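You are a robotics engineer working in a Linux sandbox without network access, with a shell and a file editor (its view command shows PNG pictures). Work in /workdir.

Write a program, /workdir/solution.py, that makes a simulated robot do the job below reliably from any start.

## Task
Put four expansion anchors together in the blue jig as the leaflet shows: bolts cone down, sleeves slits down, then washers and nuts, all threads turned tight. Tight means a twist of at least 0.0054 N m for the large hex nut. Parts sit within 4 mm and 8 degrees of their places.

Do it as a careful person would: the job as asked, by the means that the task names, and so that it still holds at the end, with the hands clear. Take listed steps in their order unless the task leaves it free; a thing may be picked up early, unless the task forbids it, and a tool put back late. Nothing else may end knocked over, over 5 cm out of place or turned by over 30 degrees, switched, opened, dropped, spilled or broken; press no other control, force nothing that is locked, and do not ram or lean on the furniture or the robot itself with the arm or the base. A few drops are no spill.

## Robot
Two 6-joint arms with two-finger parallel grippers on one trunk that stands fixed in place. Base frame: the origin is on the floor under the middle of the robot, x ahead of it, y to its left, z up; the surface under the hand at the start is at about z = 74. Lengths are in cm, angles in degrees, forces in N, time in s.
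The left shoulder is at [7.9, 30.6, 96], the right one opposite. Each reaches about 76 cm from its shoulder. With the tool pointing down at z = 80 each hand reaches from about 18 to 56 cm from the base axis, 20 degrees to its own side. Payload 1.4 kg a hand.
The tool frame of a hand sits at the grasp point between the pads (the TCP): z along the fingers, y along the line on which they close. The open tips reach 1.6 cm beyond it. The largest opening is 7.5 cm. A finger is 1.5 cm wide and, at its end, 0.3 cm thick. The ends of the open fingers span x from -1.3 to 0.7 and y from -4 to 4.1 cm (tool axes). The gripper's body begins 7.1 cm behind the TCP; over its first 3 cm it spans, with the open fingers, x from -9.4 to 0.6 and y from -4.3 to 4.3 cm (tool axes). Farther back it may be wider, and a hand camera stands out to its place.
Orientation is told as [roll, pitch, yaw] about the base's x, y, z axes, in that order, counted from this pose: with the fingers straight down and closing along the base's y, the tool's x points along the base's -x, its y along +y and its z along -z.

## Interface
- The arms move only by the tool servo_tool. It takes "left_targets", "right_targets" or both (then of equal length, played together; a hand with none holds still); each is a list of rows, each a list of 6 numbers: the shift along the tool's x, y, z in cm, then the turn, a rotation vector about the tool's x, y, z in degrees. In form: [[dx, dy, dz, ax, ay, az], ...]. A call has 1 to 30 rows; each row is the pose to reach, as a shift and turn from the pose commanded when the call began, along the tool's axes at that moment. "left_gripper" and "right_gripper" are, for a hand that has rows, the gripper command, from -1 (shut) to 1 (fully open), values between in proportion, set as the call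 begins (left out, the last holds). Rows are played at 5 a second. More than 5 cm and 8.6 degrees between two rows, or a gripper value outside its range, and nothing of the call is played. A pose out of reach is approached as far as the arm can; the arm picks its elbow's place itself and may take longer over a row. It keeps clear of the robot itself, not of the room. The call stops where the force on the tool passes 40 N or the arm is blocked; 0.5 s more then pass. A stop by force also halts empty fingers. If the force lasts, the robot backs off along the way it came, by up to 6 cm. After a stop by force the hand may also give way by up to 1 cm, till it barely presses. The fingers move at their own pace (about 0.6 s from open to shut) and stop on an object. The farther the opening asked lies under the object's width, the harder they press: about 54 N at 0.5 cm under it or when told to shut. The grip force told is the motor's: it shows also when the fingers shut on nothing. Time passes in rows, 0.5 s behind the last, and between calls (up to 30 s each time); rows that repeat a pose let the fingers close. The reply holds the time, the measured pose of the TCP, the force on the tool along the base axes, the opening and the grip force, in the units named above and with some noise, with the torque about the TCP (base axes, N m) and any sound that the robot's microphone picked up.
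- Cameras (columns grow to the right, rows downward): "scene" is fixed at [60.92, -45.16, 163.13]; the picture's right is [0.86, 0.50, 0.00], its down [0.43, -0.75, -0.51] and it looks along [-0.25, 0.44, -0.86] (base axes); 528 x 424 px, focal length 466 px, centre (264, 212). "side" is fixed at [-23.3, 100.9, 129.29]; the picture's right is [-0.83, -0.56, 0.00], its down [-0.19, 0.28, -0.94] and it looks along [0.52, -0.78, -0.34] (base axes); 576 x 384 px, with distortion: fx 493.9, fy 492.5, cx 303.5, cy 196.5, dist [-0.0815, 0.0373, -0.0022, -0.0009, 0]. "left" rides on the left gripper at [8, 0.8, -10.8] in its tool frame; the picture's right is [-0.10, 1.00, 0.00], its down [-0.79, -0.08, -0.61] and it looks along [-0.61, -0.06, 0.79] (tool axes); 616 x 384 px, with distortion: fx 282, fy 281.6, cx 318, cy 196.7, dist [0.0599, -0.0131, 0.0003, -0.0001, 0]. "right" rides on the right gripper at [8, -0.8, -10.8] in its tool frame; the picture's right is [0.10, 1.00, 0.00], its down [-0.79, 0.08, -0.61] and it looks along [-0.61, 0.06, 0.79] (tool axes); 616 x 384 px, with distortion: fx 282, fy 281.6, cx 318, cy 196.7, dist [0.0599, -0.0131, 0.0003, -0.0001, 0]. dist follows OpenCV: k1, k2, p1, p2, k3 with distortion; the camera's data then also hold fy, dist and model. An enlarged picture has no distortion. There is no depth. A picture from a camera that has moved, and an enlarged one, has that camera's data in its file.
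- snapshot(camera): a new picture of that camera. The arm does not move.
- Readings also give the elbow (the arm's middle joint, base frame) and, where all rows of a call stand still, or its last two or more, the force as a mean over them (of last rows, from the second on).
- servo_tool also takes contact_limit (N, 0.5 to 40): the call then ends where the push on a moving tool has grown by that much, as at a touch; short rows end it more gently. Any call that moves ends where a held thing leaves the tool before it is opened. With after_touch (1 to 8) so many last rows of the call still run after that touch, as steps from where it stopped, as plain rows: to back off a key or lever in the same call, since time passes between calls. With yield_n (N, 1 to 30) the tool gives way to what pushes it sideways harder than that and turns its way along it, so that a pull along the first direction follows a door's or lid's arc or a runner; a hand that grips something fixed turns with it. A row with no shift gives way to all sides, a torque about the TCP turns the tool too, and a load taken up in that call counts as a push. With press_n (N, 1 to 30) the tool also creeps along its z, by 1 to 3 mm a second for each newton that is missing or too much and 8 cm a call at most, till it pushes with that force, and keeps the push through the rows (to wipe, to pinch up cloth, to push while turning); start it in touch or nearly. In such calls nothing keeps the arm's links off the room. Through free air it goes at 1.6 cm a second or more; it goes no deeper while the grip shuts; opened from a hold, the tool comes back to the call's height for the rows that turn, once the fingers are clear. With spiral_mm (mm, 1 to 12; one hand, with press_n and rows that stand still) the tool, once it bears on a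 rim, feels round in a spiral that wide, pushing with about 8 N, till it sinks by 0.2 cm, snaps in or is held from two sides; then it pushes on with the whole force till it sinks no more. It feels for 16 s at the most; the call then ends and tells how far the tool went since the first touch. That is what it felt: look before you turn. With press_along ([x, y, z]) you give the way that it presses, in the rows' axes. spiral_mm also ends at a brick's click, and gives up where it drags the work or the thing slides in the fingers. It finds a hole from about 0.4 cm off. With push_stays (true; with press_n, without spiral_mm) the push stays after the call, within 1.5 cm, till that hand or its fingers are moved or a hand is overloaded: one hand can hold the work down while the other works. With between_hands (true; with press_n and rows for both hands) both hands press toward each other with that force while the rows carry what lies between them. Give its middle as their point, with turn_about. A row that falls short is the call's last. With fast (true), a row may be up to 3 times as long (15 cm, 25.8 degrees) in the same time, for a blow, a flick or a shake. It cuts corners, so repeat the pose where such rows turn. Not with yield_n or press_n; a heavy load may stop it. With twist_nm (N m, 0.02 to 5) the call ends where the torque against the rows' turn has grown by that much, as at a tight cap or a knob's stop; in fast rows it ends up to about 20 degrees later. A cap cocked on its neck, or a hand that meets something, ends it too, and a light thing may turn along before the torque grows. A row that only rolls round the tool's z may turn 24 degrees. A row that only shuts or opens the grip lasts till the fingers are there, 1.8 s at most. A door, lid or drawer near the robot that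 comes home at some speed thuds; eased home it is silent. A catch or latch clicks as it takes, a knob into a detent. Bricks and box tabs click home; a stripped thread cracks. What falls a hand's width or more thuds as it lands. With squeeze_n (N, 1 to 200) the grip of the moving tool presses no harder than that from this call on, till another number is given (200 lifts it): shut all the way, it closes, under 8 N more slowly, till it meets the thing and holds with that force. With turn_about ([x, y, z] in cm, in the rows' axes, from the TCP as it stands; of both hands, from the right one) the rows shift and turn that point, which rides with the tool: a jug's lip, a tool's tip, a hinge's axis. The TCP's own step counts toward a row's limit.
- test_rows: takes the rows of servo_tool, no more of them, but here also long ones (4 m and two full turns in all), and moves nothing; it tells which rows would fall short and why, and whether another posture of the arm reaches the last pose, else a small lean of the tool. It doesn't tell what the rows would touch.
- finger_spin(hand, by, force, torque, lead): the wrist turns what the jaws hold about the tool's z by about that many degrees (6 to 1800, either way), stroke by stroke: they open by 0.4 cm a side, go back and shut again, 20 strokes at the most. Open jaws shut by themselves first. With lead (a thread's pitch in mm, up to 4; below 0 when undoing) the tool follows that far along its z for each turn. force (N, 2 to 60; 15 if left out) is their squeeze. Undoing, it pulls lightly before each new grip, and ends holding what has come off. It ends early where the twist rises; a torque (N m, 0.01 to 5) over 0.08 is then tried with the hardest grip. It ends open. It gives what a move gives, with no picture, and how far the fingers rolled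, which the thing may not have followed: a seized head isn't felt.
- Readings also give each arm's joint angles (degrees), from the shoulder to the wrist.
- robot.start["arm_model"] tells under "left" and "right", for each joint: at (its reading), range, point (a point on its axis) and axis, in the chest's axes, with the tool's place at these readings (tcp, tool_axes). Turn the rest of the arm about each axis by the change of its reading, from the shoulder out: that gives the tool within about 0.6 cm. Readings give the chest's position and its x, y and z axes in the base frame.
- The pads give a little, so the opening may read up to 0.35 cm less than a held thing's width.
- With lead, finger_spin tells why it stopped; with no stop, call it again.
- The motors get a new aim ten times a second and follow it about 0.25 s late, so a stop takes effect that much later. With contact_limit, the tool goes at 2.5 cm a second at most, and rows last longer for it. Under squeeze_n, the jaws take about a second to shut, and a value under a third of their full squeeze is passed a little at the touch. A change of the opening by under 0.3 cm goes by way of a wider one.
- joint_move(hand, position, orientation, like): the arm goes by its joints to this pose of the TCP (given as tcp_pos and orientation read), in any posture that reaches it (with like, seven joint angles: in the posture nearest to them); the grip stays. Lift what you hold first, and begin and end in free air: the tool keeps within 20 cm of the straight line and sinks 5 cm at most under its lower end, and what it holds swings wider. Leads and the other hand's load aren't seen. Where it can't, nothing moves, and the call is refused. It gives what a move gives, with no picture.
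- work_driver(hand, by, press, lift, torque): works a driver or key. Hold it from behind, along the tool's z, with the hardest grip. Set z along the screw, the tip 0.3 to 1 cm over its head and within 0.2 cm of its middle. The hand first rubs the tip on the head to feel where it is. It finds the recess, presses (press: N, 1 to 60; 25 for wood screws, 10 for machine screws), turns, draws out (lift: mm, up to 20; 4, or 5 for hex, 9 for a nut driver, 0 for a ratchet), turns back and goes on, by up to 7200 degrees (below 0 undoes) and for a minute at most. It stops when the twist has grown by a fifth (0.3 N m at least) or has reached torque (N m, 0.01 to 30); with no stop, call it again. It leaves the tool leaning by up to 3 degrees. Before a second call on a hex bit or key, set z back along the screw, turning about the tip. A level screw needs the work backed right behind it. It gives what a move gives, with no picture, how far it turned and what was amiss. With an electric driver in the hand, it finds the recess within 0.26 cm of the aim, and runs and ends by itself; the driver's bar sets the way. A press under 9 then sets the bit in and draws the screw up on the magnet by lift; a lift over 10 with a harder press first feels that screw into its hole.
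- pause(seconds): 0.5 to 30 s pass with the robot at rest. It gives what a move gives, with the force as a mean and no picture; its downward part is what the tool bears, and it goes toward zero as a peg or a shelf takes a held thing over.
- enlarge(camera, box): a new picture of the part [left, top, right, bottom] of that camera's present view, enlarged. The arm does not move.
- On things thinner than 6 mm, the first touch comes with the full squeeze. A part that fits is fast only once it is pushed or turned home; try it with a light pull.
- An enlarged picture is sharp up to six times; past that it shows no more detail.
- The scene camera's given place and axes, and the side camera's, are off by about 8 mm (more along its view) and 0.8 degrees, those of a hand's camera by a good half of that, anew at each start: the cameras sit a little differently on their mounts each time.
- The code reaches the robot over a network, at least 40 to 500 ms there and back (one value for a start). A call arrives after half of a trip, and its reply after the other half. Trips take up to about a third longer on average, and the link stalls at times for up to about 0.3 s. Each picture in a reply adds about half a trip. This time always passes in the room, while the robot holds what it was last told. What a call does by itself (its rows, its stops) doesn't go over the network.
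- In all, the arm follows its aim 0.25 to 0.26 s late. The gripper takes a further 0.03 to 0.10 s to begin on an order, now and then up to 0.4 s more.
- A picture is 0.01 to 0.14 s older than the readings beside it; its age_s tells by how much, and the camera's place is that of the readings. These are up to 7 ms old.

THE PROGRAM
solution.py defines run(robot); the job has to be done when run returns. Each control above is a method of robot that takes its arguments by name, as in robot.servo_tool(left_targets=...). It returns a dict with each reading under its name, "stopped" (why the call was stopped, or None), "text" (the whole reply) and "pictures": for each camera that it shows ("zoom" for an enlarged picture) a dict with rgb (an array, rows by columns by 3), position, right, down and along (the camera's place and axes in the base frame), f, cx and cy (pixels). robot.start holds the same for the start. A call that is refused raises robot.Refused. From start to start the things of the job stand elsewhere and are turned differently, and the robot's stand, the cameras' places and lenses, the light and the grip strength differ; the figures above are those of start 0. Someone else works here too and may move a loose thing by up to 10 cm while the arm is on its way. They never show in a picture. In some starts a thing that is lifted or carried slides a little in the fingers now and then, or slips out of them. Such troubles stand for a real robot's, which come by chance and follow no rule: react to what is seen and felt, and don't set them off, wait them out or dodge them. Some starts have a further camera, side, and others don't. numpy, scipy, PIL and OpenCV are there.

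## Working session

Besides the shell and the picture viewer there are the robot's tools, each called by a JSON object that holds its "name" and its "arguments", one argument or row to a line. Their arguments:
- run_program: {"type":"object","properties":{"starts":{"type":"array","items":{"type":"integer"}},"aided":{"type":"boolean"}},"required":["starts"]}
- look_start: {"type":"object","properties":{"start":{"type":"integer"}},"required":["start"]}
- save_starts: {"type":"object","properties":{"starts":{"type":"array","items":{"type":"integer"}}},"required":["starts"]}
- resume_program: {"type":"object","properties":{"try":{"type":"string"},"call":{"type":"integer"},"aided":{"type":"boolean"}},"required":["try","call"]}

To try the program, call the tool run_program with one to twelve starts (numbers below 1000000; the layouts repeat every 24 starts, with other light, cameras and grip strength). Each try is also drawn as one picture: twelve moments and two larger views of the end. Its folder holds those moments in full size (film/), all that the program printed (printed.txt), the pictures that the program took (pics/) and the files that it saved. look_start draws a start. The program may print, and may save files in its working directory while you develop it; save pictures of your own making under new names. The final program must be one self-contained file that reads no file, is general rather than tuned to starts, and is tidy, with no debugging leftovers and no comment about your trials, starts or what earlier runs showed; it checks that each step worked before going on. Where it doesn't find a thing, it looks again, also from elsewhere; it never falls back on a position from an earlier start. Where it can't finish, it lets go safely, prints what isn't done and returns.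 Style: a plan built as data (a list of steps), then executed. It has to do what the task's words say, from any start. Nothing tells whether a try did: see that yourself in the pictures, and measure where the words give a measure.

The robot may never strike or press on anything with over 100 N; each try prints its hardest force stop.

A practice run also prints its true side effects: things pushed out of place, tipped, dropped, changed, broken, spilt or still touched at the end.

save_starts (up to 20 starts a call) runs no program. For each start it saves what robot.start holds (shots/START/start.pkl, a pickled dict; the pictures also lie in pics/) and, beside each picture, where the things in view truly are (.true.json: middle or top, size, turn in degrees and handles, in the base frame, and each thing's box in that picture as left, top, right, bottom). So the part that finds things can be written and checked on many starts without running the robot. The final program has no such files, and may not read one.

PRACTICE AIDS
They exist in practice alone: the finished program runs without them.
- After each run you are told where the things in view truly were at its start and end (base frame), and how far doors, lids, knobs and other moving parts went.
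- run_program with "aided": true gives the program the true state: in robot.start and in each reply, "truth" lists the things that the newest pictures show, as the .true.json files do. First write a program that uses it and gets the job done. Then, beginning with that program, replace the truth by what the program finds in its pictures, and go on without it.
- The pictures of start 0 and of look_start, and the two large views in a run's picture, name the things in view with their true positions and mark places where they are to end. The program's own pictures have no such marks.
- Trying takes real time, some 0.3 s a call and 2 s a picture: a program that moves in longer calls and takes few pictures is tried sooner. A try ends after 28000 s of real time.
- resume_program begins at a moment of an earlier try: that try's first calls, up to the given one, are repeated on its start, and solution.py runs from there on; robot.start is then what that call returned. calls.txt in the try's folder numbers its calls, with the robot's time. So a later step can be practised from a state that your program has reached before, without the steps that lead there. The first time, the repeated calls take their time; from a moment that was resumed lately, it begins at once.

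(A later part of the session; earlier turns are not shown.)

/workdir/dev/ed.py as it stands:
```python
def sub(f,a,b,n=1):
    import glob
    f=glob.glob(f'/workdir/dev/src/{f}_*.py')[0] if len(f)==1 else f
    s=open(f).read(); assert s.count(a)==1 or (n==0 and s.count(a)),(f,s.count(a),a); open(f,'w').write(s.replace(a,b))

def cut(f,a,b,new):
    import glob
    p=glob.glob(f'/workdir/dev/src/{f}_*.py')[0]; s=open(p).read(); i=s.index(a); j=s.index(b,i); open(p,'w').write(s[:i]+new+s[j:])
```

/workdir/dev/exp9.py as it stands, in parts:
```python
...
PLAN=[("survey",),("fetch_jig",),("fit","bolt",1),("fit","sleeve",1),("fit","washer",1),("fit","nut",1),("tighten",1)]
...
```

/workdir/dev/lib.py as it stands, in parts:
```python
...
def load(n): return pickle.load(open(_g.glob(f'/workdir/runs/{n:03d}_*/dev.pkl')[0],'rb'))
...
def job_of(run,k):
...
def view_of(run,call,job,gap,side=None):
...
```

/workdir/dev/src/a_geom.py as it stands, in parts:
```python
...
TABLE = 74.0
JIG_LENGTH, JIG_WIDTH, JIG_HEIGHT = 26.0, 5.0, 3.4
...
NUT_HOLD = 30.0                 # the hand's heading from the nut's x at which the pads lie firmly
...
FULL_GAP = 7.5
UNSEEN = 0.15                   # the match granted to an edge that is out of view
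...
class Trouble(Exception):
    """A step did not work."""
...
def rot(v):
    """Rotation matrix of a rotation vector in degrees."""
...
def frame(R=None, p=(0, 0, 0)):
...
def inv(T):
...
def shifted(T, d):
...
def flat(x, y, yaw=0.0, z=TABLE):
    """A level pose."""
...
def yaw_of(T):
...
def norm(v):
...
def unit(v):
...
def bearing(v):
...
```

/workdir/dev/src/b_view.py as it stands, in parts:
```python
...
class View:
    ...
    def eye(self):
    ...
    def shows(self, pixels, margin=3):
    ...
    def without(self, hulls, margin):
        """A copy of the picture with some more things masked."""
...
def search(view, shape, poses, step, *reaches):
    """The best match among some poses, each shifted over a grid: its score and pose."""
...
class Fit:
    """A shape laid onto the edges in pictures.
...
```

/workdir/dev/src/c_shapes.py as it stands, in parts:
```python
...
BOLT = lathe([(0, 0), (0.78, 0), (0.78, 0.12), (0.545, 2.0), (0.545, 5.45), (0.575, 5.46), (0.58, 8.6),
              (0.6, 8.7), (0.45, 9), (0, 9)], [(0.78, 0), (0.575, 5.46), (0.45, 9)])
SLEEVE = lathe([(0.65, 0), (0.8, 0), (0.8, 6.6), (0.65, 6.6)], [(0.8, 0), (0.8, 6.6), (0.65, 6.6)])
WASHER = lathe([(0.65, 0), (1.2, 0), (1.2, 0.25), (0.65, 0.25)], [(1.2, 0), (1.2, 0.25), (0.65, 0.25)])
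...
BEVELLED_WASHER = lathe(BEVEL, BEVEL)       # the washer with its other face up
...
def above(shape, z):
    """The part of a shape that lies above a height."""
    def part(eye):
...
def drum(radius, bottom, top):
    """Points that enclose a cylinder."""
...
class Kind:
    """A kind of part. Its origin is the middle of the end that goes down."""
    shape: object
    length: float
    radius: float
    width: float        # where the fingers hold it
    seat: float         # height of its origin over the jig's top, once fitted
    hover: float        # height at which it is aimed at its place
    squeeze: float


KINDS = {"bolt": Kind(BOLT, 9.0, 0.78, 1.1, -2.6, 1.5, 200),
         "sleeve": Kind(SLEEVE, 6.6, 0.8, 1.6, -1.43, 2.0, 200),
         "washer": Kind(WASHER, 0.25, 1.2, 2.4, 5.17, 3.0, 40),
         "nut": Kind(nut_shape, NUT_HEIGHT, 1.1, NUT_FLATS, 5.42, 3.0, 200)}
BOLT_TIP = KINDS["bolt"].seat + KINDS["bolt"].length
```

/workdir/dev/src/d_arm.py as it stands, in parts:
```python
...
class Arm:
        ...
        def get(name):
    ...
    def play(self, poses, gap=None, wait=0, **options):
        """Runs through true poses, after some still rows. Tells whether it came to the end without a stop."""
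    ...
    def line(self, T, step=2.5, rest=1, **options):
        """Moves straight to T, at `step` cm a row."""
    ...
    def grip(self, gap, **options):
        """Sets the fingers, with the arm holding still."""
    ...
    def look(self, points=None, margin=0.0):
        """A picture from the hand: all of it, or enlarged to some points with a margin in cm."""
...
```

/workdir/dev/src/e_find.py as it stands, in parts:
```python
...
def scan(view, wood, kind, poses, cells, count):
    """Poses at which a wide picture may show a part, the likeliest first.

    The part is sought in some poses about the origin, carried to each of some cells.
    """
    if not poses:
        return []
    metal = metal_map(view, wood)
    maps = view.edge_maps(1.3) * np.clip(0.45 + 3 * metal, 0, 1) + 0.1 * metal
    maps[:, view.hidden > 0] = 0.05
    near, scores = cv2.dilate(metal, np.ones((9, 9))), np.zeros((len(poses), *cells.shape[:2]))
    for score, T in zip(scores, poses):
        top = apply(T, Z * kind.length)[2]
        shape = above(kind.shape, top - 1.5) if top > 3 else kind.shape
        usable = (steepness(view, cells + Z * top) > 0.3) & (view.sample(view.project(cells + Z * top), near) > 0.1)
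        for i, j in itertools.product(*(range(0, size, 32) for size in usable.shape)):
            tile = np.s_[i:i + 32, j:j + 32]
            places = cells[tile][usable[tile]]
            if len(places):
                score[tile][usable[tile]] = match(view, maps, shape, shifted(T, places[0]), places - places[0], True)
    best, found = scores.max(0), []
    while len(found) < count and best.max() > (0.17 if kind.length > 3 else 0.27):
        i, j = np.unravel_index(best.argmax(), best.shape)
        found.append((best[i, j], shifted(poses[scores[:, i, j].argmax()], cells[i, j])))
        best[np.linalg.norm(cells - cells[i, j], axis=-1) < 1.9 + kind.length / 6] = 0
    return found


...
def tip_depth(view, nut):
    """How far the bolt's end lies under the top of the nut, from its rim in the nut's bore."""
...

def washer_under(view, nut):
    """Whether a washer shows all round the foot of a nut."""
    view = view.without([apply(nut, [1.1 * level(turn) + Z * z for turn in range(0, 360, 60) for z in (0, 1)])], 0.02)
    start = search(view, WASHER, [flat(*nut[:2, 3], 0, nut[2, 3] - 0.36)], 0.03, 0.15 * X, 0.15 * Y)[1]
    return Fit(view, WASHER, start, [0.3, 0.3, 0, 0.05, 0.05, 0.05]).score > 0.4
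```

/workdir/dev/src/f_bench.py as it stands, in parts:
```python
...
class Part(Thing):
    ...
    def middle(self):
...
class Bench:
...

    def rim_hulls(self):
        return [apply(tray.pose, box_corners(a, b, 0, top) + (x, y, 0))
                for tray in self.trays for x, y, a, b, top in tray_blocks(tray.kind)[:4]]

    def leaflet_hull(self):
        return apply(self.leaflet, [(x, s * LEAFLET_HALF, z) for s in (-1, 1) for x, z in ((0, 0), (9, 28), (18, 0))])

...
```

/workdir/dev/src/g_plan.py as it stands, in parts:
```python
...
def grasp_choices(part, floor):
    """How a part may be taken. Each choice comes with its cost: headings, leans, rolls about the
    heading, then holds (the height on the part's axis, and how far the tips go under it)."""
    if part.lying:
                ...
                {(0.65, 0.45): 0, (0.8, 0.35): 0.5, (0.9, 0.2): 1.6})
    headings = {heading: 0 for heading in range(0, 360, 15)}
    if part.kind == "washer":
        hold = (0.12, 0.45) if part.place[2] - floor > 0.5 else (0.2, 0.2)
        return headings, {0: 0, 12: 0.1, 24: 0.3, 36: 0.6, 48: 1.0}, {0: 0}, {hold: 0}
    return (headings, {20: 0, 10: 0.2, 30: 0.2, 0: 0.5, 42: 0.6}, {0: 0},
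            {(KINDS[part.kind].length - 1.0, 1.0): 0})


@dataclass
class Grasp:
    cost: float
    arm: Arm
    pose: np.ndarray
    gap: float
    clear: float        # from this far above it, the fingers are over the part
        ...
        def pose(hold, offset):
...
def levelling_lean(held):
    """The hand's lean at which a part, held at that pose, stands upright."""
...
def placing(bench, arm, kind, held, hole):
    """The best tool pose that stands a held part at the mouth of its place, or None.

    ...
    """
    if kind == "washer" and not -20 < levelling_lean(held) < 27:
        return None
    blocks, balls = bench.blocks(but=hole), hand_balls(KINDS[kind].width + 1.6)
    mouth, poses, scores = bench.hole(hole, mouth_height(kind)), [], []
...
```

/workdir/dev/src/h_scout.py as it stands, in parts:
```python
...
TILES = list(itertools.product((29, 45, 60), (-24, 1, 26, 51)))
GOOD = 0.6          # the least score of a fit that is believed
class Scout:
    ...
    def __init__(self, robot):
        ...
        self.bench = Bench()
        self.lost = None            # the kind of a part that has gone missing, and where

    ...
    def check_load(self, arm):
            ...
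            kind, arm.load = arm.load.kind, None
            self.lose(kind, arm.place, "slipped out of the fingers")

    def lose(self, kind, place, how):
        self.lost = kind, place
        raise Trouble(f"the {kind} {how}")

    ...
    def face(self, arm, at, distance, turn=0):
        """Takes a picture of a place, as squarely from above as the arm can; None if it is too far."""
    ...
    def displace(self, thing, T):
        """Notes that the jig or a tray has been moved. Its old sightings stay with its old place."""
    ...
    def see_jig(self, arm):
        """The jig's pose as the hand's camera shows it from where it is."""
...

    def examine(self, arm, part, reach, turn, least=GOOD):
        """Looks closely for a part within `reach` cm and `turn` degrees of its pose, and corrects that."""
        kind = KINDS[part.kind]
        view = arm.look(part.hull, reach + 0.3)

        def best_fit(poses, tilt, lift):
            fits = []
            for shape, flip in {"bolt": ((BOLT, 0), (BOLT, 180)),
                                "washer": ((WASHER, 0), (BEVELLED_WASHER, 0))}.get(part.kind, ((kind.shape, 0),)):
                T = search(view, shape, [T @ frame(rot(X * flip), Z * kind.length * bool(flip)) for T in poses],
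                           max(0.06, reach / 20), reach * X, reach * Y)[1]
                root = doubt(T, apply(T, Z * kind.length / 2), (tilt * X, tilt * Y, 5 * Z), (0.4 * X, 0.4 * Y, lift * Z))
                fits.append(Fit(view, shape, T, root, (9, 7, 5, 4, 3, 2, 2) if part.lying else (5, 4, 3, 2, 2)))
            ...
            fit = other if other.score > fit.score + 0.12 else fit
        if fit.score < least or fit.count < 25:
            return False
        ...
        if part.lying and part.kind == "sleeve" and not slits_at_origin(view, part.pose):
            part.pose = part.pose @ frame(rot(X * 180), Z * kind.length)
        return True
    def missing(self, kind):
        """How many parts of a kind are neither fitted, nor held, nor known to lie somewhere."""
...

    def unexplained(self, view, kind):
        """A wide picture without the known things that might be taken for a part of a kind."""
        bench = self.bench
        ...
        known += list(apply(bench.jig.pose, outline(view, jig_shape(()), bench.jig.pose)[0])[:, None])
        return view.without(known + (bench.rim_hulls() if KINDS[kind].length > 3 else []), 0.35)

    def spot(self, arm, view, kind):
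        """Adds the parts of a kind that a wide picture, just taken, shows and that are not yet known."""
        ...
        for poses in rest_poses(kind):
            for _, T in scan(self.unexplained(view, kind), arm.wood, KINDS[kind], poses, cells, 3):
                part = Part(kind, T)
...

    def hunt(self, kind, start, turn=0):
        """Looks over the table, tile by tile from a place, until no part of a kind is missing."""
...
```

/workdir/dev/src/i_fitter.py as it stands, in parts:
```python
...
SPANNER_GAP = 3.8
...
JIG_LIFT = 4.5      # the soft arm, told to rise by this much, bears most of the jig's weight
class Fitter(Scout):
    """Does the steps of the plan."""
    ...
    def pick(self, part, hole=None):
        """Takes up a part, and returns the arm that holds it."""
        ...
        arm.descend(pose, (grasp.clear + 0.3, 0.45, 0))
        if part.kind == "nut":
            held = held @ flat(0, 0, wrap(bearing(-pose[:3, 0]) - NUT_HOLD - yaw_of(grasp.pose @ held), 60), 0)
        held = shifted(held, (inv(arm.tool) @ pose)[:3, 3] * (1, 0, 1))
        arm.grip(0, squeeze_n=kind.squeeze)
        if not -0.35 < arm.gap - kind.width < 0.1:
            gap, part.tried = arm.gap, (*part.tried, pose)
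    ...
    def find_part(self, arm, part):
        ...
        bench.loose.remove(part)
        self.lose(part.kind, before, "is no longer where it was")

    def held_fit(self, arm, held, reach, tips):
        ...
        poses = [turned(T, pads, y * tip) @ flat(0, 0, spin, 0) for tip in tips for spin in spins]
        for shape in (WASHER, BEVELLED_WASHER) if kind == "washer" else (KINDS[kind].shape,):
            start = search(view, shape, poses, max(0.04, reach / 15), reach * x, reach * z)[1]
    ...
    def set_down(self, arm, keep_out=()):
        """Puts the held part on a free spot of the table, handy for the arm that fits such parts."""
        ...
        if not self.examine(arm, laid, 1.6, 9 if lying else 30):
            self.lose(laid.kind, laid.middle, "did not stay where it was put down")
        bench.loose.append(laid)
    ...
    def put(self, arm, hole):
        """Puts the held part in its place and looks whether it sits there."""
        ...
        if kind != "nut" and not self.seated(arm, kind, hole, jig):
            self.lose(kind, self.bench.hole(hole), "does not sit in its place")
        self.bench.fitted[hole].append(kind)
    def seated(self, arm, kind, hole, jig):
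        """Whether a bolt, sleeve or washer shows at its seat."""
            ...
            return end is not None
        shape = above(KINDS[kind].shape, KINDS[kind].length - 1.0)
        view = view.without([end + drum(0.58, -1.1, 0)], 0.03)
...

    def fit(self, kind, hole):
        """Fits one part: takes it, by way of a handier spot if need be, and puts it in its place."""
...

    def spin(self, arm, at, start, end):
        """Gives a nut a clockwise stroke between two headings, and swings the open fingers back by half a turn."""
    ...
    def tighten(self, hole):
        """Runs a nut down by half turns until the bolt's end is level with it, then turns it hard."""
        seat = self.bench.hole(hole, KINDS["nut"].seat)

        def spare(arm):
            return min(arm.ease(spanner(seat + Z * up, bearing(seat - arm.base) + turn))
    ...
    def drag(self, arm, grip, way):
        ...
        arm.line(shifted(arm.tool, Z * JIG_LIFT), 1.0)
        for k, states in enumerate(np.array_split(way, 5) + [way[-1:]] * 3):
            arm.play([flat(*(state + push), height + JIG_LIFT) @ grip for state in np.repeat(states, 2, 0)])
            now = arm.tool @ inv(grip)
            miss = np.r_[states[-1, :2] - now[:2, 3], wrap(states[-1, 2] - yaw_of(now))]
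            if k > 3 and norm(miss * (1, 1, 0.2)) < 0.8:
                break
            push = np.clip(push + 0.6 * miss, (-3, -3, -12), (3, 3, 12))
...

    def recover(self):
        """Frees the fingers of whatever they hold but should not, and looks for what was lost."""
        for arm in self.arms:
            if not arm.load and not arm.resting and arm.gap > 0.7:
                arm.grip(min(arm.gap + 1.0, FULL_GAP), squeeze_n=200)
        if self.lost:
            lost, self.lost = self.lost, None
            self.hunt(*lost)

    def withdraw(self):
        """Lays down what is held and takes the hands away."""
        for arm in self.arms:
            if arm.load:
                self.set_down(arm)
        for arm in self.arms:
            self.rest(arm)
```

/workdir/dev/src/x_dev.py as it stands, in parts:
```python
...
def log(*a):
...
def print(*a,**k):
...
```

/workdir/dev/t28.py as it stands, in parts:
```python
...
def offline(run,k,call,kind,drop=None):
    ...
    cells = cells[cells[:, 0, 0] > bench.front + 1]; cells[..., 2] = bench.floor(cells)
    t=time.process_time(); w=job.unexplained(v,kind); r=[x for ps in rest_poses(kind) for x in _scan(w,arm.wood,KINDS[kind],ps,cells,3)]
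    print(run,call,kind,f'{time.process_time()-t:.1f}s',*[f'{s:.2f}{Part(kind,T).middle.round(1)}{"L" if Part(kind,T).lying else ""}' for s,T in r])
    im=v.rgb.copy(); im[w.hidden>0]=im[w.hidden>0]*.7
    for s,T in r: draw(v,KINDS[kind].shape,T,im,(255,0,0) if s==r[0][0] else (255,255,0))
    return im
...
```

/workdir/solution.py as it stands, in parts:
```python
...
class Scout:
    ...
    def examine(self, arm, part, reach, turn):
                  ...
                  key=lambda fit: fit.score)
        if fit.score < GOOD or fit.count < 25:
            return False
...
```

View /workdir/dev/m.png

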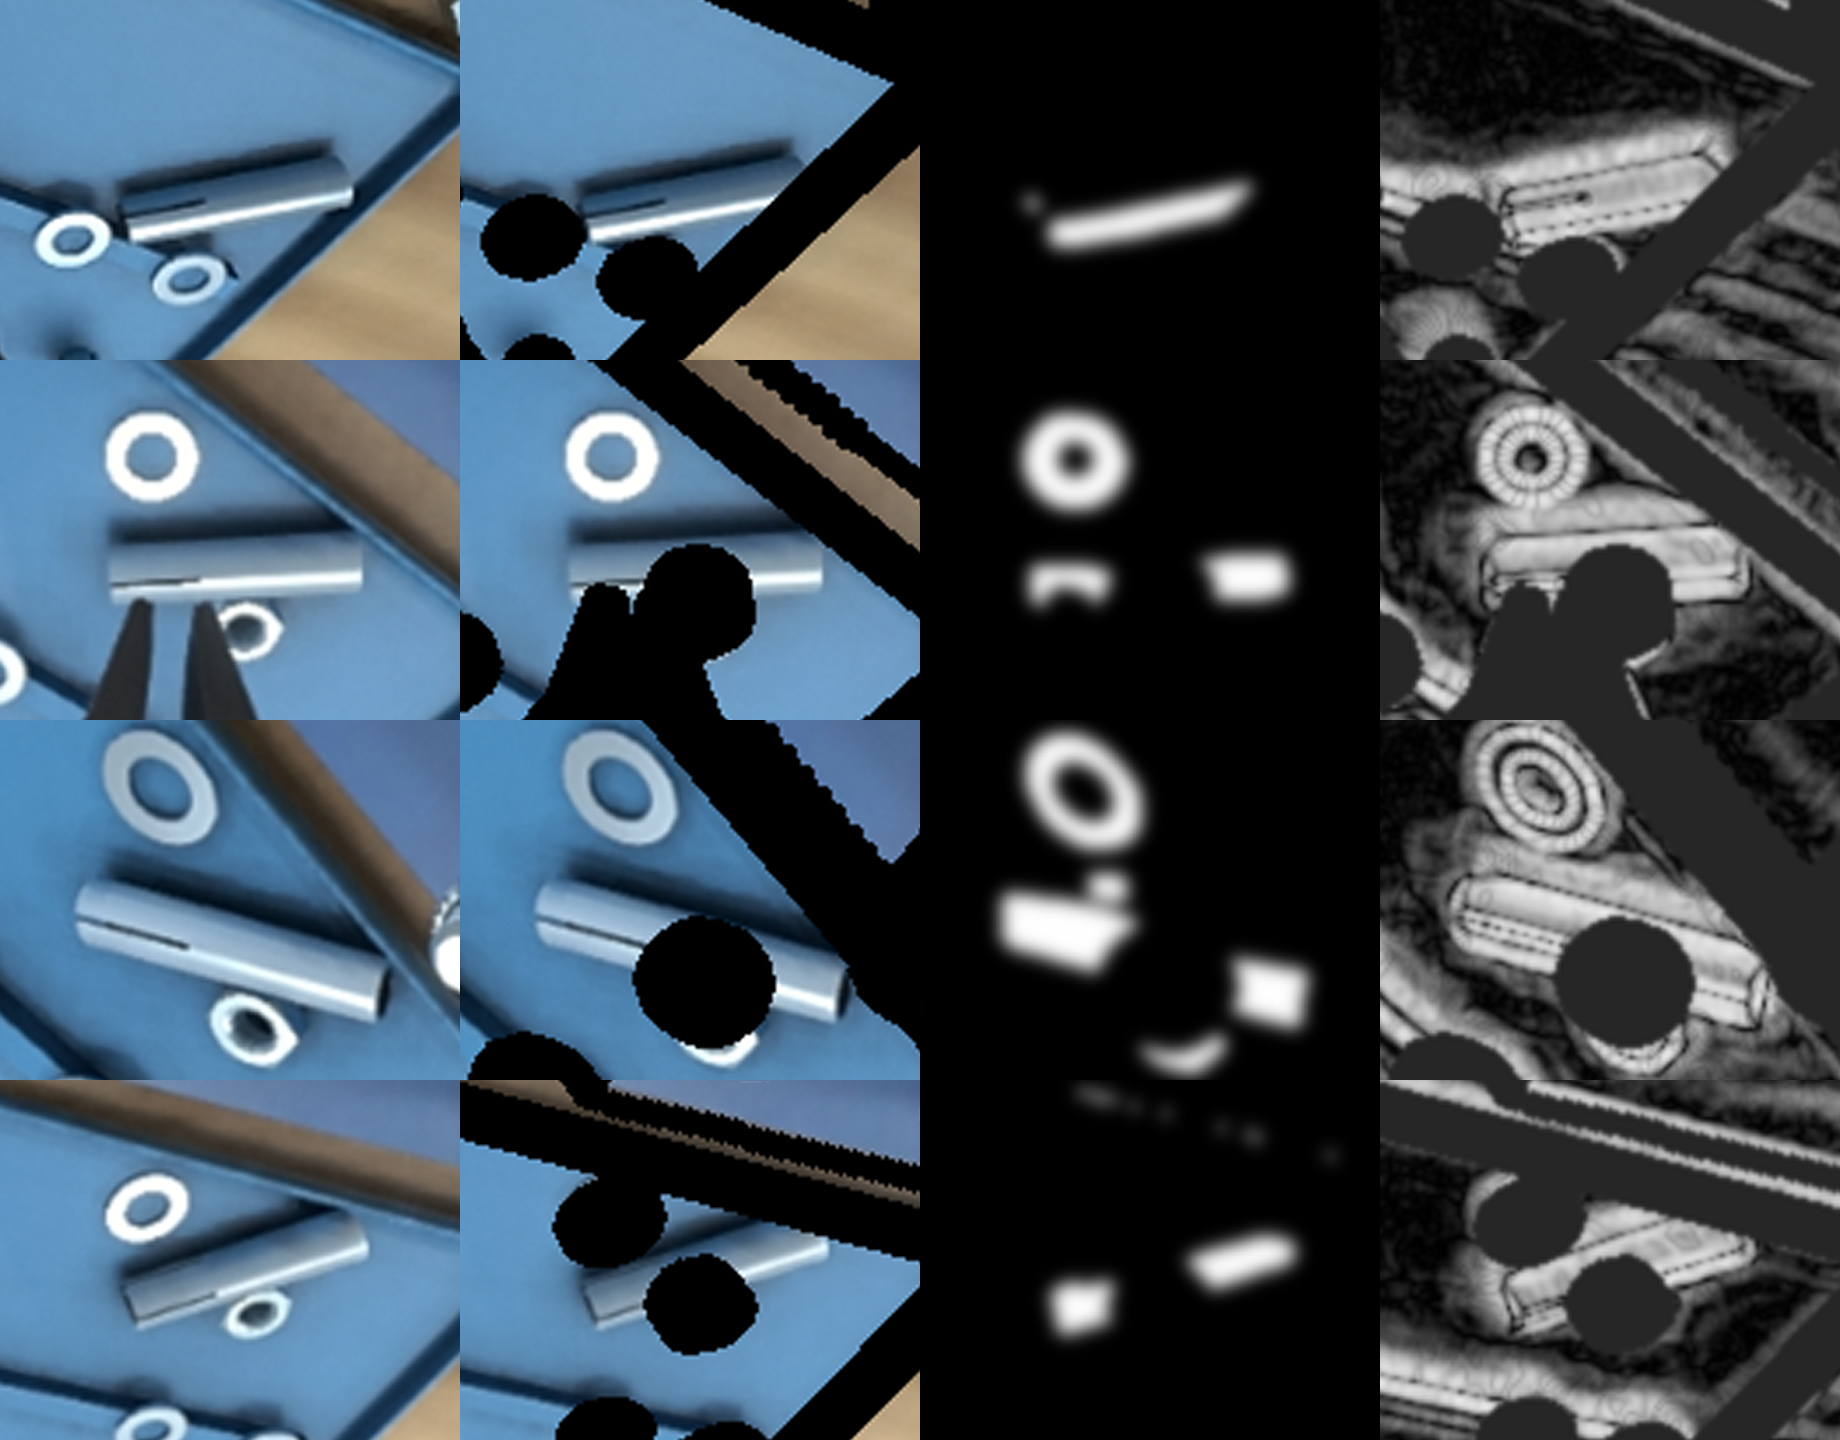

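```bash
cd /workdir; python3 - <<'E'
exec(open('dev/ed.py').read())
sub('e','    maps[:, view.hidden > 0] = 0.05\n','    maps[:, view.hidden > 0] = UNSEEN\n')
sub('e','(0.17 if kind.length > 3 else 0.27)','(0.23 if kind.length > 3 else 0.3)')
sub('h','''view.without(known + (bench.rim_hulls() if KINDS[kind].length > 3 else []), 0.35)''','''view.without(known, 0.3)''')
sub('h','''    def unexplained(self, view, kind):
        """A wide picture without the known things that might be taken for a part of a kind."""''','''    def unexplained(self, view):
        """A wide picture without the known things that might be taken for a part."""''')
sub('h','self.unexplained(view, kind)','self.unexplained(view)')
cut('f','    def rim_hulls','    def leaflet_hull','')
sub('dev/t28.py','unexplained(v,kind)','unexplained(v)')
E
python3 dev/t28.py | head -25
```

```text
023_start5 159 sleeve 3.0s 0.24[ 38.8 -10.2  77.7]
023_start5 164 sleeve 2.1s
023_start5 169 sleeve 2.5s
023_start5 174 sleeve 3.1s 0.62[ 38.8 -10.8  77.7]
023_start5 179 sleeve 2.8s 0.25[ 43.8 -28.2  77.3] 0.25[42.  -7.2 75.2]L
023_start6 158 sleeve 3.0s 0.45[ 40.8 -10.2  77.7]
023_start6 163 sleeve 2.2s
023_start6 168 sleeve 2.9s 0.48[ 40.5 -10.8  77.7]
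023_start6 173 sleeve 2.7s 0.28[57.2 -7.5 74.8]L
023_start6 178 sleeve 2.4s
023_start6 183 sleeve 1.6s
023_start6 194 sleeve 2.4s
023_start6 199 sleeve 2.2s
023_start6 209 sleeve 2.9s 0.28[52.8 70.2 77.3]
023_start5 278 sleeve 3.1s 0.24[ 45.8 -28.2  77.3] 0.34[41.8 -2.5 75.2]L
023_start6 276 sleeve 2.7s 0.71[ 35.5 -12.   77.7] 0.23[39.5 -9.2 75.2]L
023_start6 286 sleeve 2.8s 0.58[34.2 -9.2 77.3] 0.56[32.2 -9.  80.7] 0.30[34.2 -5.2 77.3] 0.29[57.2 -7.5 74.8]L 0.25[38.5 -7.5 75.2]L 0.24[57.2 -2.  74.8]L
023_start6 324 sleeve 2.8s 0.29[ 36.2 -13.2  77.7]
023_start5 233 washer 0.3s 0.78[ 42.5 -14.2  74.5] 0.47[40.8 -7.5 74.5]
023_start5 238 washer 0.3s 0.78[ 42.2 -14.2  74.5] 0.45[40.  -5.2 74.5]
023_start6 276 washer 0.3s 0.76[ 37.8 -10.2  74.5]
023_start6 281 washer 0.2s
023_start6 286 washer 0.3s 0.77[ 37.8 -10.   74.5]
023_start5 119 bolt 2.0s 0.31[39.5 23.8 74.7]L
023_start6 119 bolt 2.4s 0.42[41.  22.  74.7]L
```

```bash
cd /workdir; python3 - <<'E'
exec(open('dev/ed.py').read())
sub('e','(0.23 if kind.length > 3 else 0.3)','(0.21 if kind.length > 3 else 0.3)')
# grasps of propped parts
cut('g','    if part.kind == "nut":\n        return ({yaw_of','    return (headings, {20: 0','''    headings = {heading: 0 for heading in range(0, 360, 15)}
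    if part.tilted and part.kind != "sleeve":
        uphill, clear = bearing(-part.pose[:3, 2]), part.middle[2] - floor
        return ({uphill + turn + off: turn / 400 + abs(off) / 40 for turn in (0, 180) for off in (-15, 0, 15)},
                {0: 0, 15: 0, 30: 0.2, 45: 0.6}, {0: 0},
                {(KINDS[part.kind].length / 2, round(np.clip(clear - 0.2, 0.2, 0.5), 1)): 0})
    if part.kind == "nut":
        return ({yaw_of(part.pose) + NUT_HOLD + 60 * k + off: abs(off) / 25 for k in range(6) for off in (-16, 0, 16)},
                {0: 0, 10: 0.1, 20: 0.3, 32: 0.6, 45: 1.0, -12: 0.4}, {0: 0},
                {(0.65, 0.45): 0, (0.8, 0.35): 0.5, (0.9, 0.2): 1.6})
    if part.kind == "washer":
        hold = (0.12, 0.45) if part.place[2] - floor > 0.5 else (0.2, 0.2)
        return headings, {0: 0, 12: 0.1, 24: 0.3, 36: 0.6, 48: 1.0}, {0: 0}, {hold: 0}
''')
sub('g','''    if kind == "washer" and not -20 < levelling_lean(held) < 27:
        return None
''','''    if KINDS[kind].length < 3 and not -20 < levelling_lean(held) < (27 if kind == "washer" else 50):
        return None
''')
sub('i','''        if part.kind == "nut":
            held = held @ flat''','''        if part.kind == "nut" and not part.lying:
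            held = held @ flat''')
sub('i','''        if not -0.35 < arm.gap - kind.width < 0.1:''','''        if not -0.35 < arm.gap - kind.width < (0.4 if part.kind == "nut" and part.lying else 0.1):''')
# hunting: the place itself from two sides
cut('h','    def hunt(self','zzzz','') if False else None
s=open('dev/src/h_scout.py').read(); i=s.index('    def hunt(self')
s=s[:i]+'''    def hunt(self, kind, place, turns=(0,)):
        """Looks at a place from some sides, then over the table tile by tile, until no part of a kind is missing."""
        start, arm = np.r_[place[:2], TABLE], None
        tiles = [(start, turn) for turn in turns]
        tiles += [(np.r_[tile, TABLE], turns[0]) for tile in TILES if norm(tile - start[:2]) > 6]
        while tiles and self.missing(kind):
            owners = [self.left if tile[1] > 12 else self.right for tile, _ in tiles]
            k = np.argmin([norm(tile - start) + 22 * (owner is not arm) for (tile, _), owner in zip(tiles, owners)])
            arm, (tile, turn) = owners[k], tiles.pop(k)
            view = self.face(arm, tile, 27, turn)
            if view:
                self.spot(arm, view, kind)

'''
open('dev/src/h_scout.py','w').write(s)
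sub('h','''        self.lost = None            # the kind of a part that has gone missing, and where''','''        self.lost = None            # the kind of a part that has gone missing, where, and from which hand''')
sub('h','''            self.lose(kind, arm.place, "slipped out of the fingers")

    def lose(self, kind, place, how):
        self.lost = kind, place
''','''            self.lose(arm, kind, arm.place, "slipped out of the fingers")

    def lose(self, arm, kind, place, how):
        self.lost = kind, place, arm
''')
sub('i','self.lose(part.kind, before,','self.lose(arm, part.kind, before,')
sub('i','self.lose(laid.kind,','self.lose(arm, laid.kind,')
sub('i','self.lose(kind, self.bench.hole(hole)','self.lose(arm, kind, self.bench.hole(hole)')
cut('i','    def fit(self, kind, hole)','    def spin(self','''    def shows(self, arm, kind, hole):
        """Looks anew whether a part is in its place."""
        if not self.face(arm, self.bench.hole(hole, BOLT_TIP / 2), 24):
            return False
        self.see_jig(arm)
        return self.find_nut(arm, hole)[1].score > GOOD if kind == "nut" else self.seated(arm, kind, hole, self.bench.jig.pose)

    def fit(self, kind, hole):
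        """Fits one part: takes it, by way of a handier spot if need be, and puts it in its place."""
        bench = self.bench
        for turn in range(7):
            arm = next((arm for arm in self.arms if arm.load), None)
            if kind in bench.fitted[hole]:
                return
            if arm is None:
                if not bench.parts(kind):
                    self.hunt(kind, bench.hole(hole), ((50, -50, 0)[self.failures % 3],))
                if not bench.parts(kind):
                    raise Trouble(f"no {kind} was found")
                self.pick(min(bench.parts(kind), key=lambda part: (len(part.tried), part.middle[1])), hole)
            elif (turn == 0 and self.failures % 3 == 2) or placing(bench, arm, kind, arm.load.pose, hole) is None:
                self.set_down(arm)
            else:
                self.put(arm, hole)
        raise Trouble(f"the {kind} did not come to its place")

    # -- running a nut down

    def find_nut(self, arm, hole):
        """A close picture of an anchor's top, and the fit of a nut on it."""
        at = self.bench.hole(hole, KINDS["nut"].seat + 0.45)
        view = arm.look(at + drum(1.2, -0.7, 1.45), 0.6)
        sight = unit(at - view.eye)
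        across = unit(np.cross(sight, Z))
        start = search(view, nut_shape, [flat(*at[:2], yaw, at[2]) for yaw in range(0, 60, 6)], 0.07,
                       0.7 * across, 0.9 * np.cross(sight, across))[1]
        return view, max((Fit(view, nut_shape, shifted(start, sight * more), [1, 1, 5, 0.3, 0.3, 0.3])
                          for more in (-0.6, 0, 0.6)), key=lambda fit: fit.score)

    def read_nut(self, arm, hole):
        """The pose of the nut on an anchor, and whether it is down: then the bolt's end is level with it."""
        view, fit = self.find_nut(arm, hole)
        if fit.score < GOOD:
            self.bench.fitted[hole].remove("nut")
            self.lose(arm, "nut", self.bench.hole(hole), "does not show on its anchor")
        down = tip_depth(view, fit.pose) < 0.17
        if down and not washer_under(view, fit.pose):
            raise Trouble("the washer does not show under the nut")
        return fit.pose, down

''')
sub('i','''        seat = self.bench.hole(hole, KINDS["nut"].seat)

        def spare''','''        self.fit("nut", hole)
        seat = self.bench.hole(hole, KINDS["nut"].seat)

        def spare''')
cut('i','    def recover(self','    def withdraw','''    def recover(self):
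        """Frees the fingers of whatever they hold but should not, and looks for what was lost."""
        for arm in self.arms:
            if not arm.load and not arm.resting and arm.gap > 0.7:
                arm.grip(min(arm.gap + 1.0, FULL_GAP), squeeze_n=200)
        if self.lost:
            kind, place, arm = self.lost
            arm.line(shifted(arm.tool, Z * np.clip(TABLE + 14 - arm.place[2], 0, 8)), 1.5)
            for hole, parts in enumerate(self.bench.fitted):
                if (list(KINDS).index(kind) == len(parts) and norm((self.bench.hole(hole) - place)[:2]) < 7
                        and self.missing(kind) and self.shows(arm, kind, hole)):
                    parts.append(kind)
            self.lost = None
            self.hunt(kind, place, (0, 70))

''')
sub('i','''        for k, states in enumerate(np.array_split(way, 5) + [way[-1:]] * 3):
            arm.play([flat(*(state + push), height + JIG_LIFT) @ grip for state in np.repeat(states, 2, 0)])
            now = arm.tool @ inv(grip)
''','''        for k, states in enumerate(np.array_split(way, 5) + [way[-1:]] * 3):
            if arm.gap < JIG_WIDTH - 0.6:
                return self.displace(self.bench.jig, arm.tool @ inv(grip))
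            arm.play([flat(*(state + push), height + JIG_LIFT) @ grip for state in np.repeat(states, 2, 0)])
            now = arm.tool @ inv(grip)
''')
E
sed -n '/def set_down/,/def upright/p' dev/src/i_fitter.py | grep -n "levelling" ; cat > dev/t30.py <<'E'
exec(open('/workdir/dev/lib.py').read())
# negative tests of seated / find_nut on pictures taken after the previous part was seated
import re
for run in('022_start28','022_start27'):
  L=open(f'/workdir/runs/{run}/log.txt').read().split('\n'); step=0
  for l in L:
    m=re.search(r'===== step (\d+)',l)
    if m: step=int(m[1])
    if 'seated ->' in l and step<14:
        call=int(l.split()[0]); job=job_of(run,step+1); kind,hole=PLAN[step][1:]; arm=job.left if kind=='bolt' else job.right
        v=view_of(run,call,job,KINDS[kind].width+1.4); arm.look=lambda *a:v
        sc=[]; _f=Fit.__init__
        def rec(s,*a,**k): _f(s,*a,**k); sc.append(round(s.score,2))
        Fit.__init__=rec
        out={}
        for k in('sleeve','washer'):
            sc.clear(); Fitter.seated(job,arm,k,hole,job.bench.jig.pose); out[k]=list(sc)
        out['nut']=round(job.find_nut(arm,hole)[1].score,2); Fit.__init__=_f
        print(run,kind,hole,out)
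E
python3 dev/t30.py
```

```text
5:        lying = part.kind == "bolt" or (part.kind == "sleeve" and not -20 < levelling_lean(part.pose) < 50)
26:                        else attitude(heading, np.clip(levelling_lean(part.pose), -15, 45)), spot)
022_start28 bolt 0 {'sleeve': [0.6], 'washer': [0.6], 'nut': 0.34}
022_start28 bolt 1 {'sleeve': [0.7, 0.56], 'washer': [0.7, 0.26], 'nut': 0.3}Traceback (most recent call last):
  File "/workdir/dev/t30.py", line 11, in <module>
    v=view_of(run,call,job,KINDS[kind].width+1.4); arm.look=lambda *a:v
  File "<string>", line 56, in view_of
  File "/workdir/dev/src/d_arm.py", line 245, in locate
    view.tool = self.correction(view.joints) @ view.read
                ~~~~~~~~~~~~~~~^^^^^^^^^^^^^
  File "/workdir/dev/src/d_arm.py", line 80, in correction
    axes, points, tool = chain or self.chain(joints)
                                  ~~~~~~~~~~^^^^^^^^
  File "/workdir/dev/src/d_arm.py", line 70, in chain
    for axis, point, angle in zip(self.axes, self.points, joints - self.at):
                                                          ~~~~~~~^~~~~~~~~
TypeError: unsupported operand type(s) for -: 'NoneType' and 'float'
```

```bash
cd /workdir; sed -i 's/KINDS\[kind\].width+1.4); arm.look/KINDS[kind].width+1.4,arm.side); arm.look/' dev/t30.py; python3 dev/t30.py
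```

```text
022_start28 bolt 0 {'sleeve': [0.97, 0.49], 'washer': [0.97, 0.33], 'nut': 0.4}
022_start28 bolt 1 {'sleeve': [1.0, 0.49], 'washer': [1.0, 0.31], 'nut': 0.31}
022_start28 bolt 2 {'sleeve': [0.97, 0.44], 'washer': [0.97, 0.3], 'nut': 0.35}
022_start28 bolt 3 {'sleeve': [1.0, 0.38], 'washer': [1.0, 0.33], 'nut': 0.38}
022_start28 sleeve 0 {'sleeve': [0.88, 0.76], 'washer': [0.88, 0.24], 'nut': 0.25}
022_start28 sleeve 1 {'sleeve': [0.91, 0.81], 'washer': [0.91, 0.26], 'nut': 0.18}
022_start28 sleeve 2 {'sleeve': [0.88, 0.88], 'washer': [0.88, 0.28], 'nut': 0.15}
022_start28 sleeve 3 {'sleeve': [1.0, 0.86], 'washer': [1.0, 0.22], 'nut': 0.3}
022_start28 washer 0 {'sleeve': [0.97, 0.45], 'washer': [0.97, 0.58], 'nut': 0.46}
022_start28 washer 1 {'sleeve': [1.0, 0.36], 'washer': [1.0, 0.59], 'nut': 0.41}
022_start28 washer 2 {'sleeve': [0.94, 0.28], 'washer': [0.94, 0.82], 'nut': 0.44}
022_start28 washer 3 {'sleeve': [1.0, 0.56], 'washer': [1.0, 0.58], 'nut': 0.4}
022_start27 bolt 0 {'sleeve': [1.0, 0.49], 'washer': [1.0, 0.31], 'nut': 0.36}
022_start27 bolt 1 {'sleeve': [0.67, 0.82], 'washer': [0.67, 0.33], 'nut': 0.33}
022_start27 bolt 2 {'sleeve': [0.5], 'washer': [0.5], 'nut': 0.42}
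022_start27 bolt 3 {'sleeve': [0.47], 'washer': [0.47], 'nut': 0.37}
022_start27 sleeve 0 {'sleeve': [1.0, 0.84], 'washer': [1.0, 0.28], 'nut': 0.17}
022_start27 sleeve 1 {'sleeve': [1.0, 0.79], 'washer': [1.0, 0.3], 'nut': 0.36}
022_start27 sleeve 2 {'sleeve': [1.0, 0.77], 'washer': [1.0, 0.22], 'nut': 0.36}
022_start27 sleeve 3 {'sleeve': [1.0, 0.83], 'washer': [1.0, 0.27], 'nut': 0.3}
022_start27 washer 0 {'sleeve': [0.91, 0.33], 'washer': [0.91, 0.72], 'nut': 0.39}
022_start27 washer 1 {'sleeve': [0.88, 0.44], 'washer': [0.88, 0.94], 'nut': 0.43}
022_start27 washer 2 {'sleeve': [0.78, 0.44], 'washer': [0.78, 0.53], 'nut': 0.41}
022_start27 washer 3 {'sleeve': [0.94, 0.46], 'washer': [0.94, 0.61], 'nut': 0.41}
```

```bash
cd /workdir; python3 - <<'E'
exec(open('dev/ed.py').read())
sub('c','''    shape: object
    length''','''    shapes: tuple       # one for each face that may be up
    length''')
sub('c','Kind(BOLT,','Kind((BOLT,),'); sub('c','Kind(SLEEVE,','Kind((SLEEVE,),'); sub('c','Kind(WASHER,','Kind((WASHER, BEVELLED_WASHER),'); sub('c','Kind(nut_shape,','Kind((nut_shape,),')
sub('e','shape = above(kind.shape, top - 1.5) if top > 3 else kind.shape','shape = above(kind.shapes[0], top - 1.5) if top > 3 else kind.shapes[0]')
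sub('e','''    start = search(view, WASHER, [flat(*nut[:2, 3], 0, nut[2, 3] - 0.36)], 0.03, 0.15 * X, 0.15 * Y)[1]
    return Fit(view, WASHER, start, [0.3, 0.3, 0, 0.05, 0.05, 0.05]).score > 0.4
''','''    return presence(view, KINDS["washer"].shapes, flat(*nut[:2, 3], 0, nut[2, 3] - 0.36)) > 0.4
''')
sub('e','def washer_under(','''def presence(view, shapes, T):
    """The score of the best of some shapes, each laid on the picture very near a pose."""
    return max(Fit(view, shape, search(view, shape, [T], 0.035, 0.18 * X, 0.18 * Y)[1],
                   [0.3, 0.3, 0, 0.07, 0.07, 0.05]).score for shape in shapes)


def washer_under(''')
sub('h','''            for shape, flip in {"bolt": ((BOLT, 0), (BOLT, 180)),
                                "washer": ((WASHER, 0), (BEVELLED_WASHER, 0))}.get(part.kind, ((kind.shape, 0),)):
                T = search(view, shape, [T @ frame(rot(X * flip), Z * kind.length * bool(flip)) for T in poses],
                           max(0.06, reach / 20), reach * X, reach * Y)[1]
''','''            for shape, end in itertools.product(kind.shapes, (np.eye(4), reverse)[:1 + (part.kind == "bolt")]):
                T = search(view, shape, [T @ end for T in poses], max(0.06, reach / 20), reach * X, reach * Y)[1]
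''')
sub('h','''        view = arm.look(part.hull, reach + 0.3)

        def best_fit''','''        view, reverse = arm.look(part.hull, reach + 0.3), frame(rot(X * 180), Z * kind.length)

        def best_fit''')
sub('h','part.pose = part.pose @ frame(rot(X * 180), Z * kind.length)','part.pose = part.pose @ reverse')
sub('h','turn, least=GOOD):','turn):'); sub('h','if fit.score < least or fit.count < 25:','if fit.score < GOOD or fit.count < 25:')
sub('i','''for shape in (WASHER, BEVELLED_WASHER) if kind == "washer" else (KINDS[kind].shape,):''','for shape in KINDS[kind].shapes:')
cut('i','        shape = above(KINDS[kind].shape','    def shows(','''        shapes = [above(shape, KINDS[kind].length - 1.0) for shape in KINDS[kind].shapes]
        seat = flat(*end[:2], 0, end[2] - BOLT_TIP + KINDS[kind].seat)
        return presence(view.without([end + drum(0.58, -1.1, 0)], 0.03), shapes, seat) > (0.62 if kind == "sleeve" else 0.48)

''')
sub('dev/t28.py','KINDS[kind].shape,','KINDS[kind].shapes[0],')
E
grep -n "\.shape\b" dev/src/*.py | grep -i kind; python3 dev/t30.py; cat > dev/t31.py <<'E'
exec(open('/workdir/dev/lib.py').read())
import re
_p=presence
for run in('022_start28','022_start27','023_start5','023_start6'):
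  step=0;seen=set()
  for l in open(f'/workdir/runs/{run}/log.txt'):
    m=re.search(r'===== step (\d+) \((.*)\)',l)
    if m: step=int(m[1]); what=eval('('+m[2]+')')
    if 'tip_depth' in l and what[0]=='tighten' and float(l.split()[-1])<.17:
        call=int(l.split()[0]); job=job_of(run,step); arm=job.right; hole=what[1]
        try: v=view_of(run,call,job,SPANNER_GAP,arm.side)
        except Exception as e: continue
        arm.look=lambda *a:v
        v,f=job.find_nut(arm,hole); out=[]
        def presence(*a): r=_p(*a); out.append(round(r,2)); return r
        print(run,hole,call,round(f.score,2),washer_under(v,f.pose),out)
E
python3 dev/t31.py
```

```text
022_start28 bolt 0 {'sleeve': [0.97, 0.38], 'washer': [0.97, 0.25, 0.23], 'nut': 0.4}
022_start28 bolt 1 {'sleeve': [1.0, 0.51], 'washer': [1.0, 0.23, 0.16], 'nut': 0.31}
022_start28 bolt 2 {'sleeve': [0.97, 0.53], 'washer': [0.97, 0.3, 0.27], 'nut': 0.35}
022_start28 bolt 3 {'sleeve': [1.0, 0.44], 'washer': [1.0, 0.35, 0.27], 'nut': 0.38}
022_start28 sleeve 0 {'sleeve': [0.88, 0.8], 'washer': [0.88, 0.15, 0.3], 'nut': 0.25}
022_start28 sleeve 1 {'sleeve': [0.91, 0.79], 'washer': [0.91, 0.15, 0.29], 'nut': 0.18}
022_start28 sleeve 2 {'sleeve': [0.88, 0.88], 'washer': [0.88, 0.26, 0.26], 'nut': 0.15}
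022_start28 sleeve 3 {'sleeve': [1.0, 0.79], 'washer': [1.0, 0.22, 0.29], 'nut': 0.3}
022_start28 washer 0 {'sleeve': [0.97, 0.47], 'washer': [0.97, 0.58, 0.89], 'nut': 0.46}
022_start28 washer 1 {'sleeve': [1.0, 0.36], 'washer': [1.0, 0.62, 0.89], 'nut': 0.41}
022_start28 washer 2 {'sleeve': [0.94, 0.31], 'washer': [0.94, 0.82, 0.89], 'nut': 0.44}
022_start28 washer 3 {'sleeve': [1.0, 0.33], 'washer': [1.0, 0.58, 0.84], 'nut': 0.4}
022_start27 bolt 0 {'sleeve': [1.0, 0.54], 'washer': [1.0, 0.31, 0.25], 'nut': 0.36}
022_start27 bolt 1 {'sleeve': [0.67, 0.82], 'washer': [0.67, 0.33, 0.32], 'nut': 0.33}
022_start27 bolt 2 {'sleeve': [0.5], 'washer': [0.5], 'nut': 0.42}
022_start27 bolt 3 {'sleeve': [0.47], 'washer': [0.47], 'nut': 0.37}
022_start27 sleeve 0 {'sleeve': [1.0, 0.84], 'washer': [1.0, 0.28, 0.32], 'nut': 0.17}
022_start27 sleeve 1 {'sleeve': [1.0, 0.74], 'washer': [1.0, 0.32, 0.37], 'nut': 0.36}
022_start27 sleeve 2 {'sleeve': [1.0, 0.79], 'washer': [1.0, 0.15, 0.36], 'nut': 0.36}
022_start27 sleeve 3 {'sleeve': [1.0, 0.83], 'washer': [1.0, 0.18, 0.42], 'nut': 0.3}
022_start27 washer 0 {'sleeve': [0.91, 0.39], 'washer': [0.91, 0.76, 0.89], 'nut': 0.39}
022_start27 washer 1 {'sleeve': [0.88, 0.42], 'washer': [0.88, 0.94, 0.85], 'nut': 0.43}
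022_start27 washer 2 {'sleeve': [0.78, 0.44], 'washer': [0.78, 0.85, 0.84], 'nut': 0.41}
022_start27 washer 3 {'sleeve': [0.94, 0.6], 'washer': [0.94, 0.61, 0.75], 'nut': 0.41}
022_start28 0 472 0.96 True [0.9]
022_start28 0 482 0.96 True [0.94]
022_start28 1 556 0.96 True [0.9]
022_start28 1 566 0.94 True [0.83]
022_start28 2 620 0.95 True [0.92]
022_start28 2 630 0.96 True [0.9]
022_start28 3 687 0.91 True [0.89]
022_start28 3 697 0.89 True [0.96]
022_start27 0 419 0.96 True [0.89]
022_start27 0 429 0.93 False [0.12]
022_start27 1 495 0.91 True [0.91]
022_start27 1 505 0.93 True [0.9]
022_start27 2 562 0.88 True [0.88]
022_start27 2 572 0.41 True [0.73]
022_start27 3 626 0.9 True [0.9]
022_start27 3 636 0.53 True [0.83]
023_start5 1 340 0.97 True [0.9]
023_start5 1 352 0.91 True [0.85]
023_start6 1 383 0.93 True [0.91]
023_start6 1 395 0.94 True [0.86]
```

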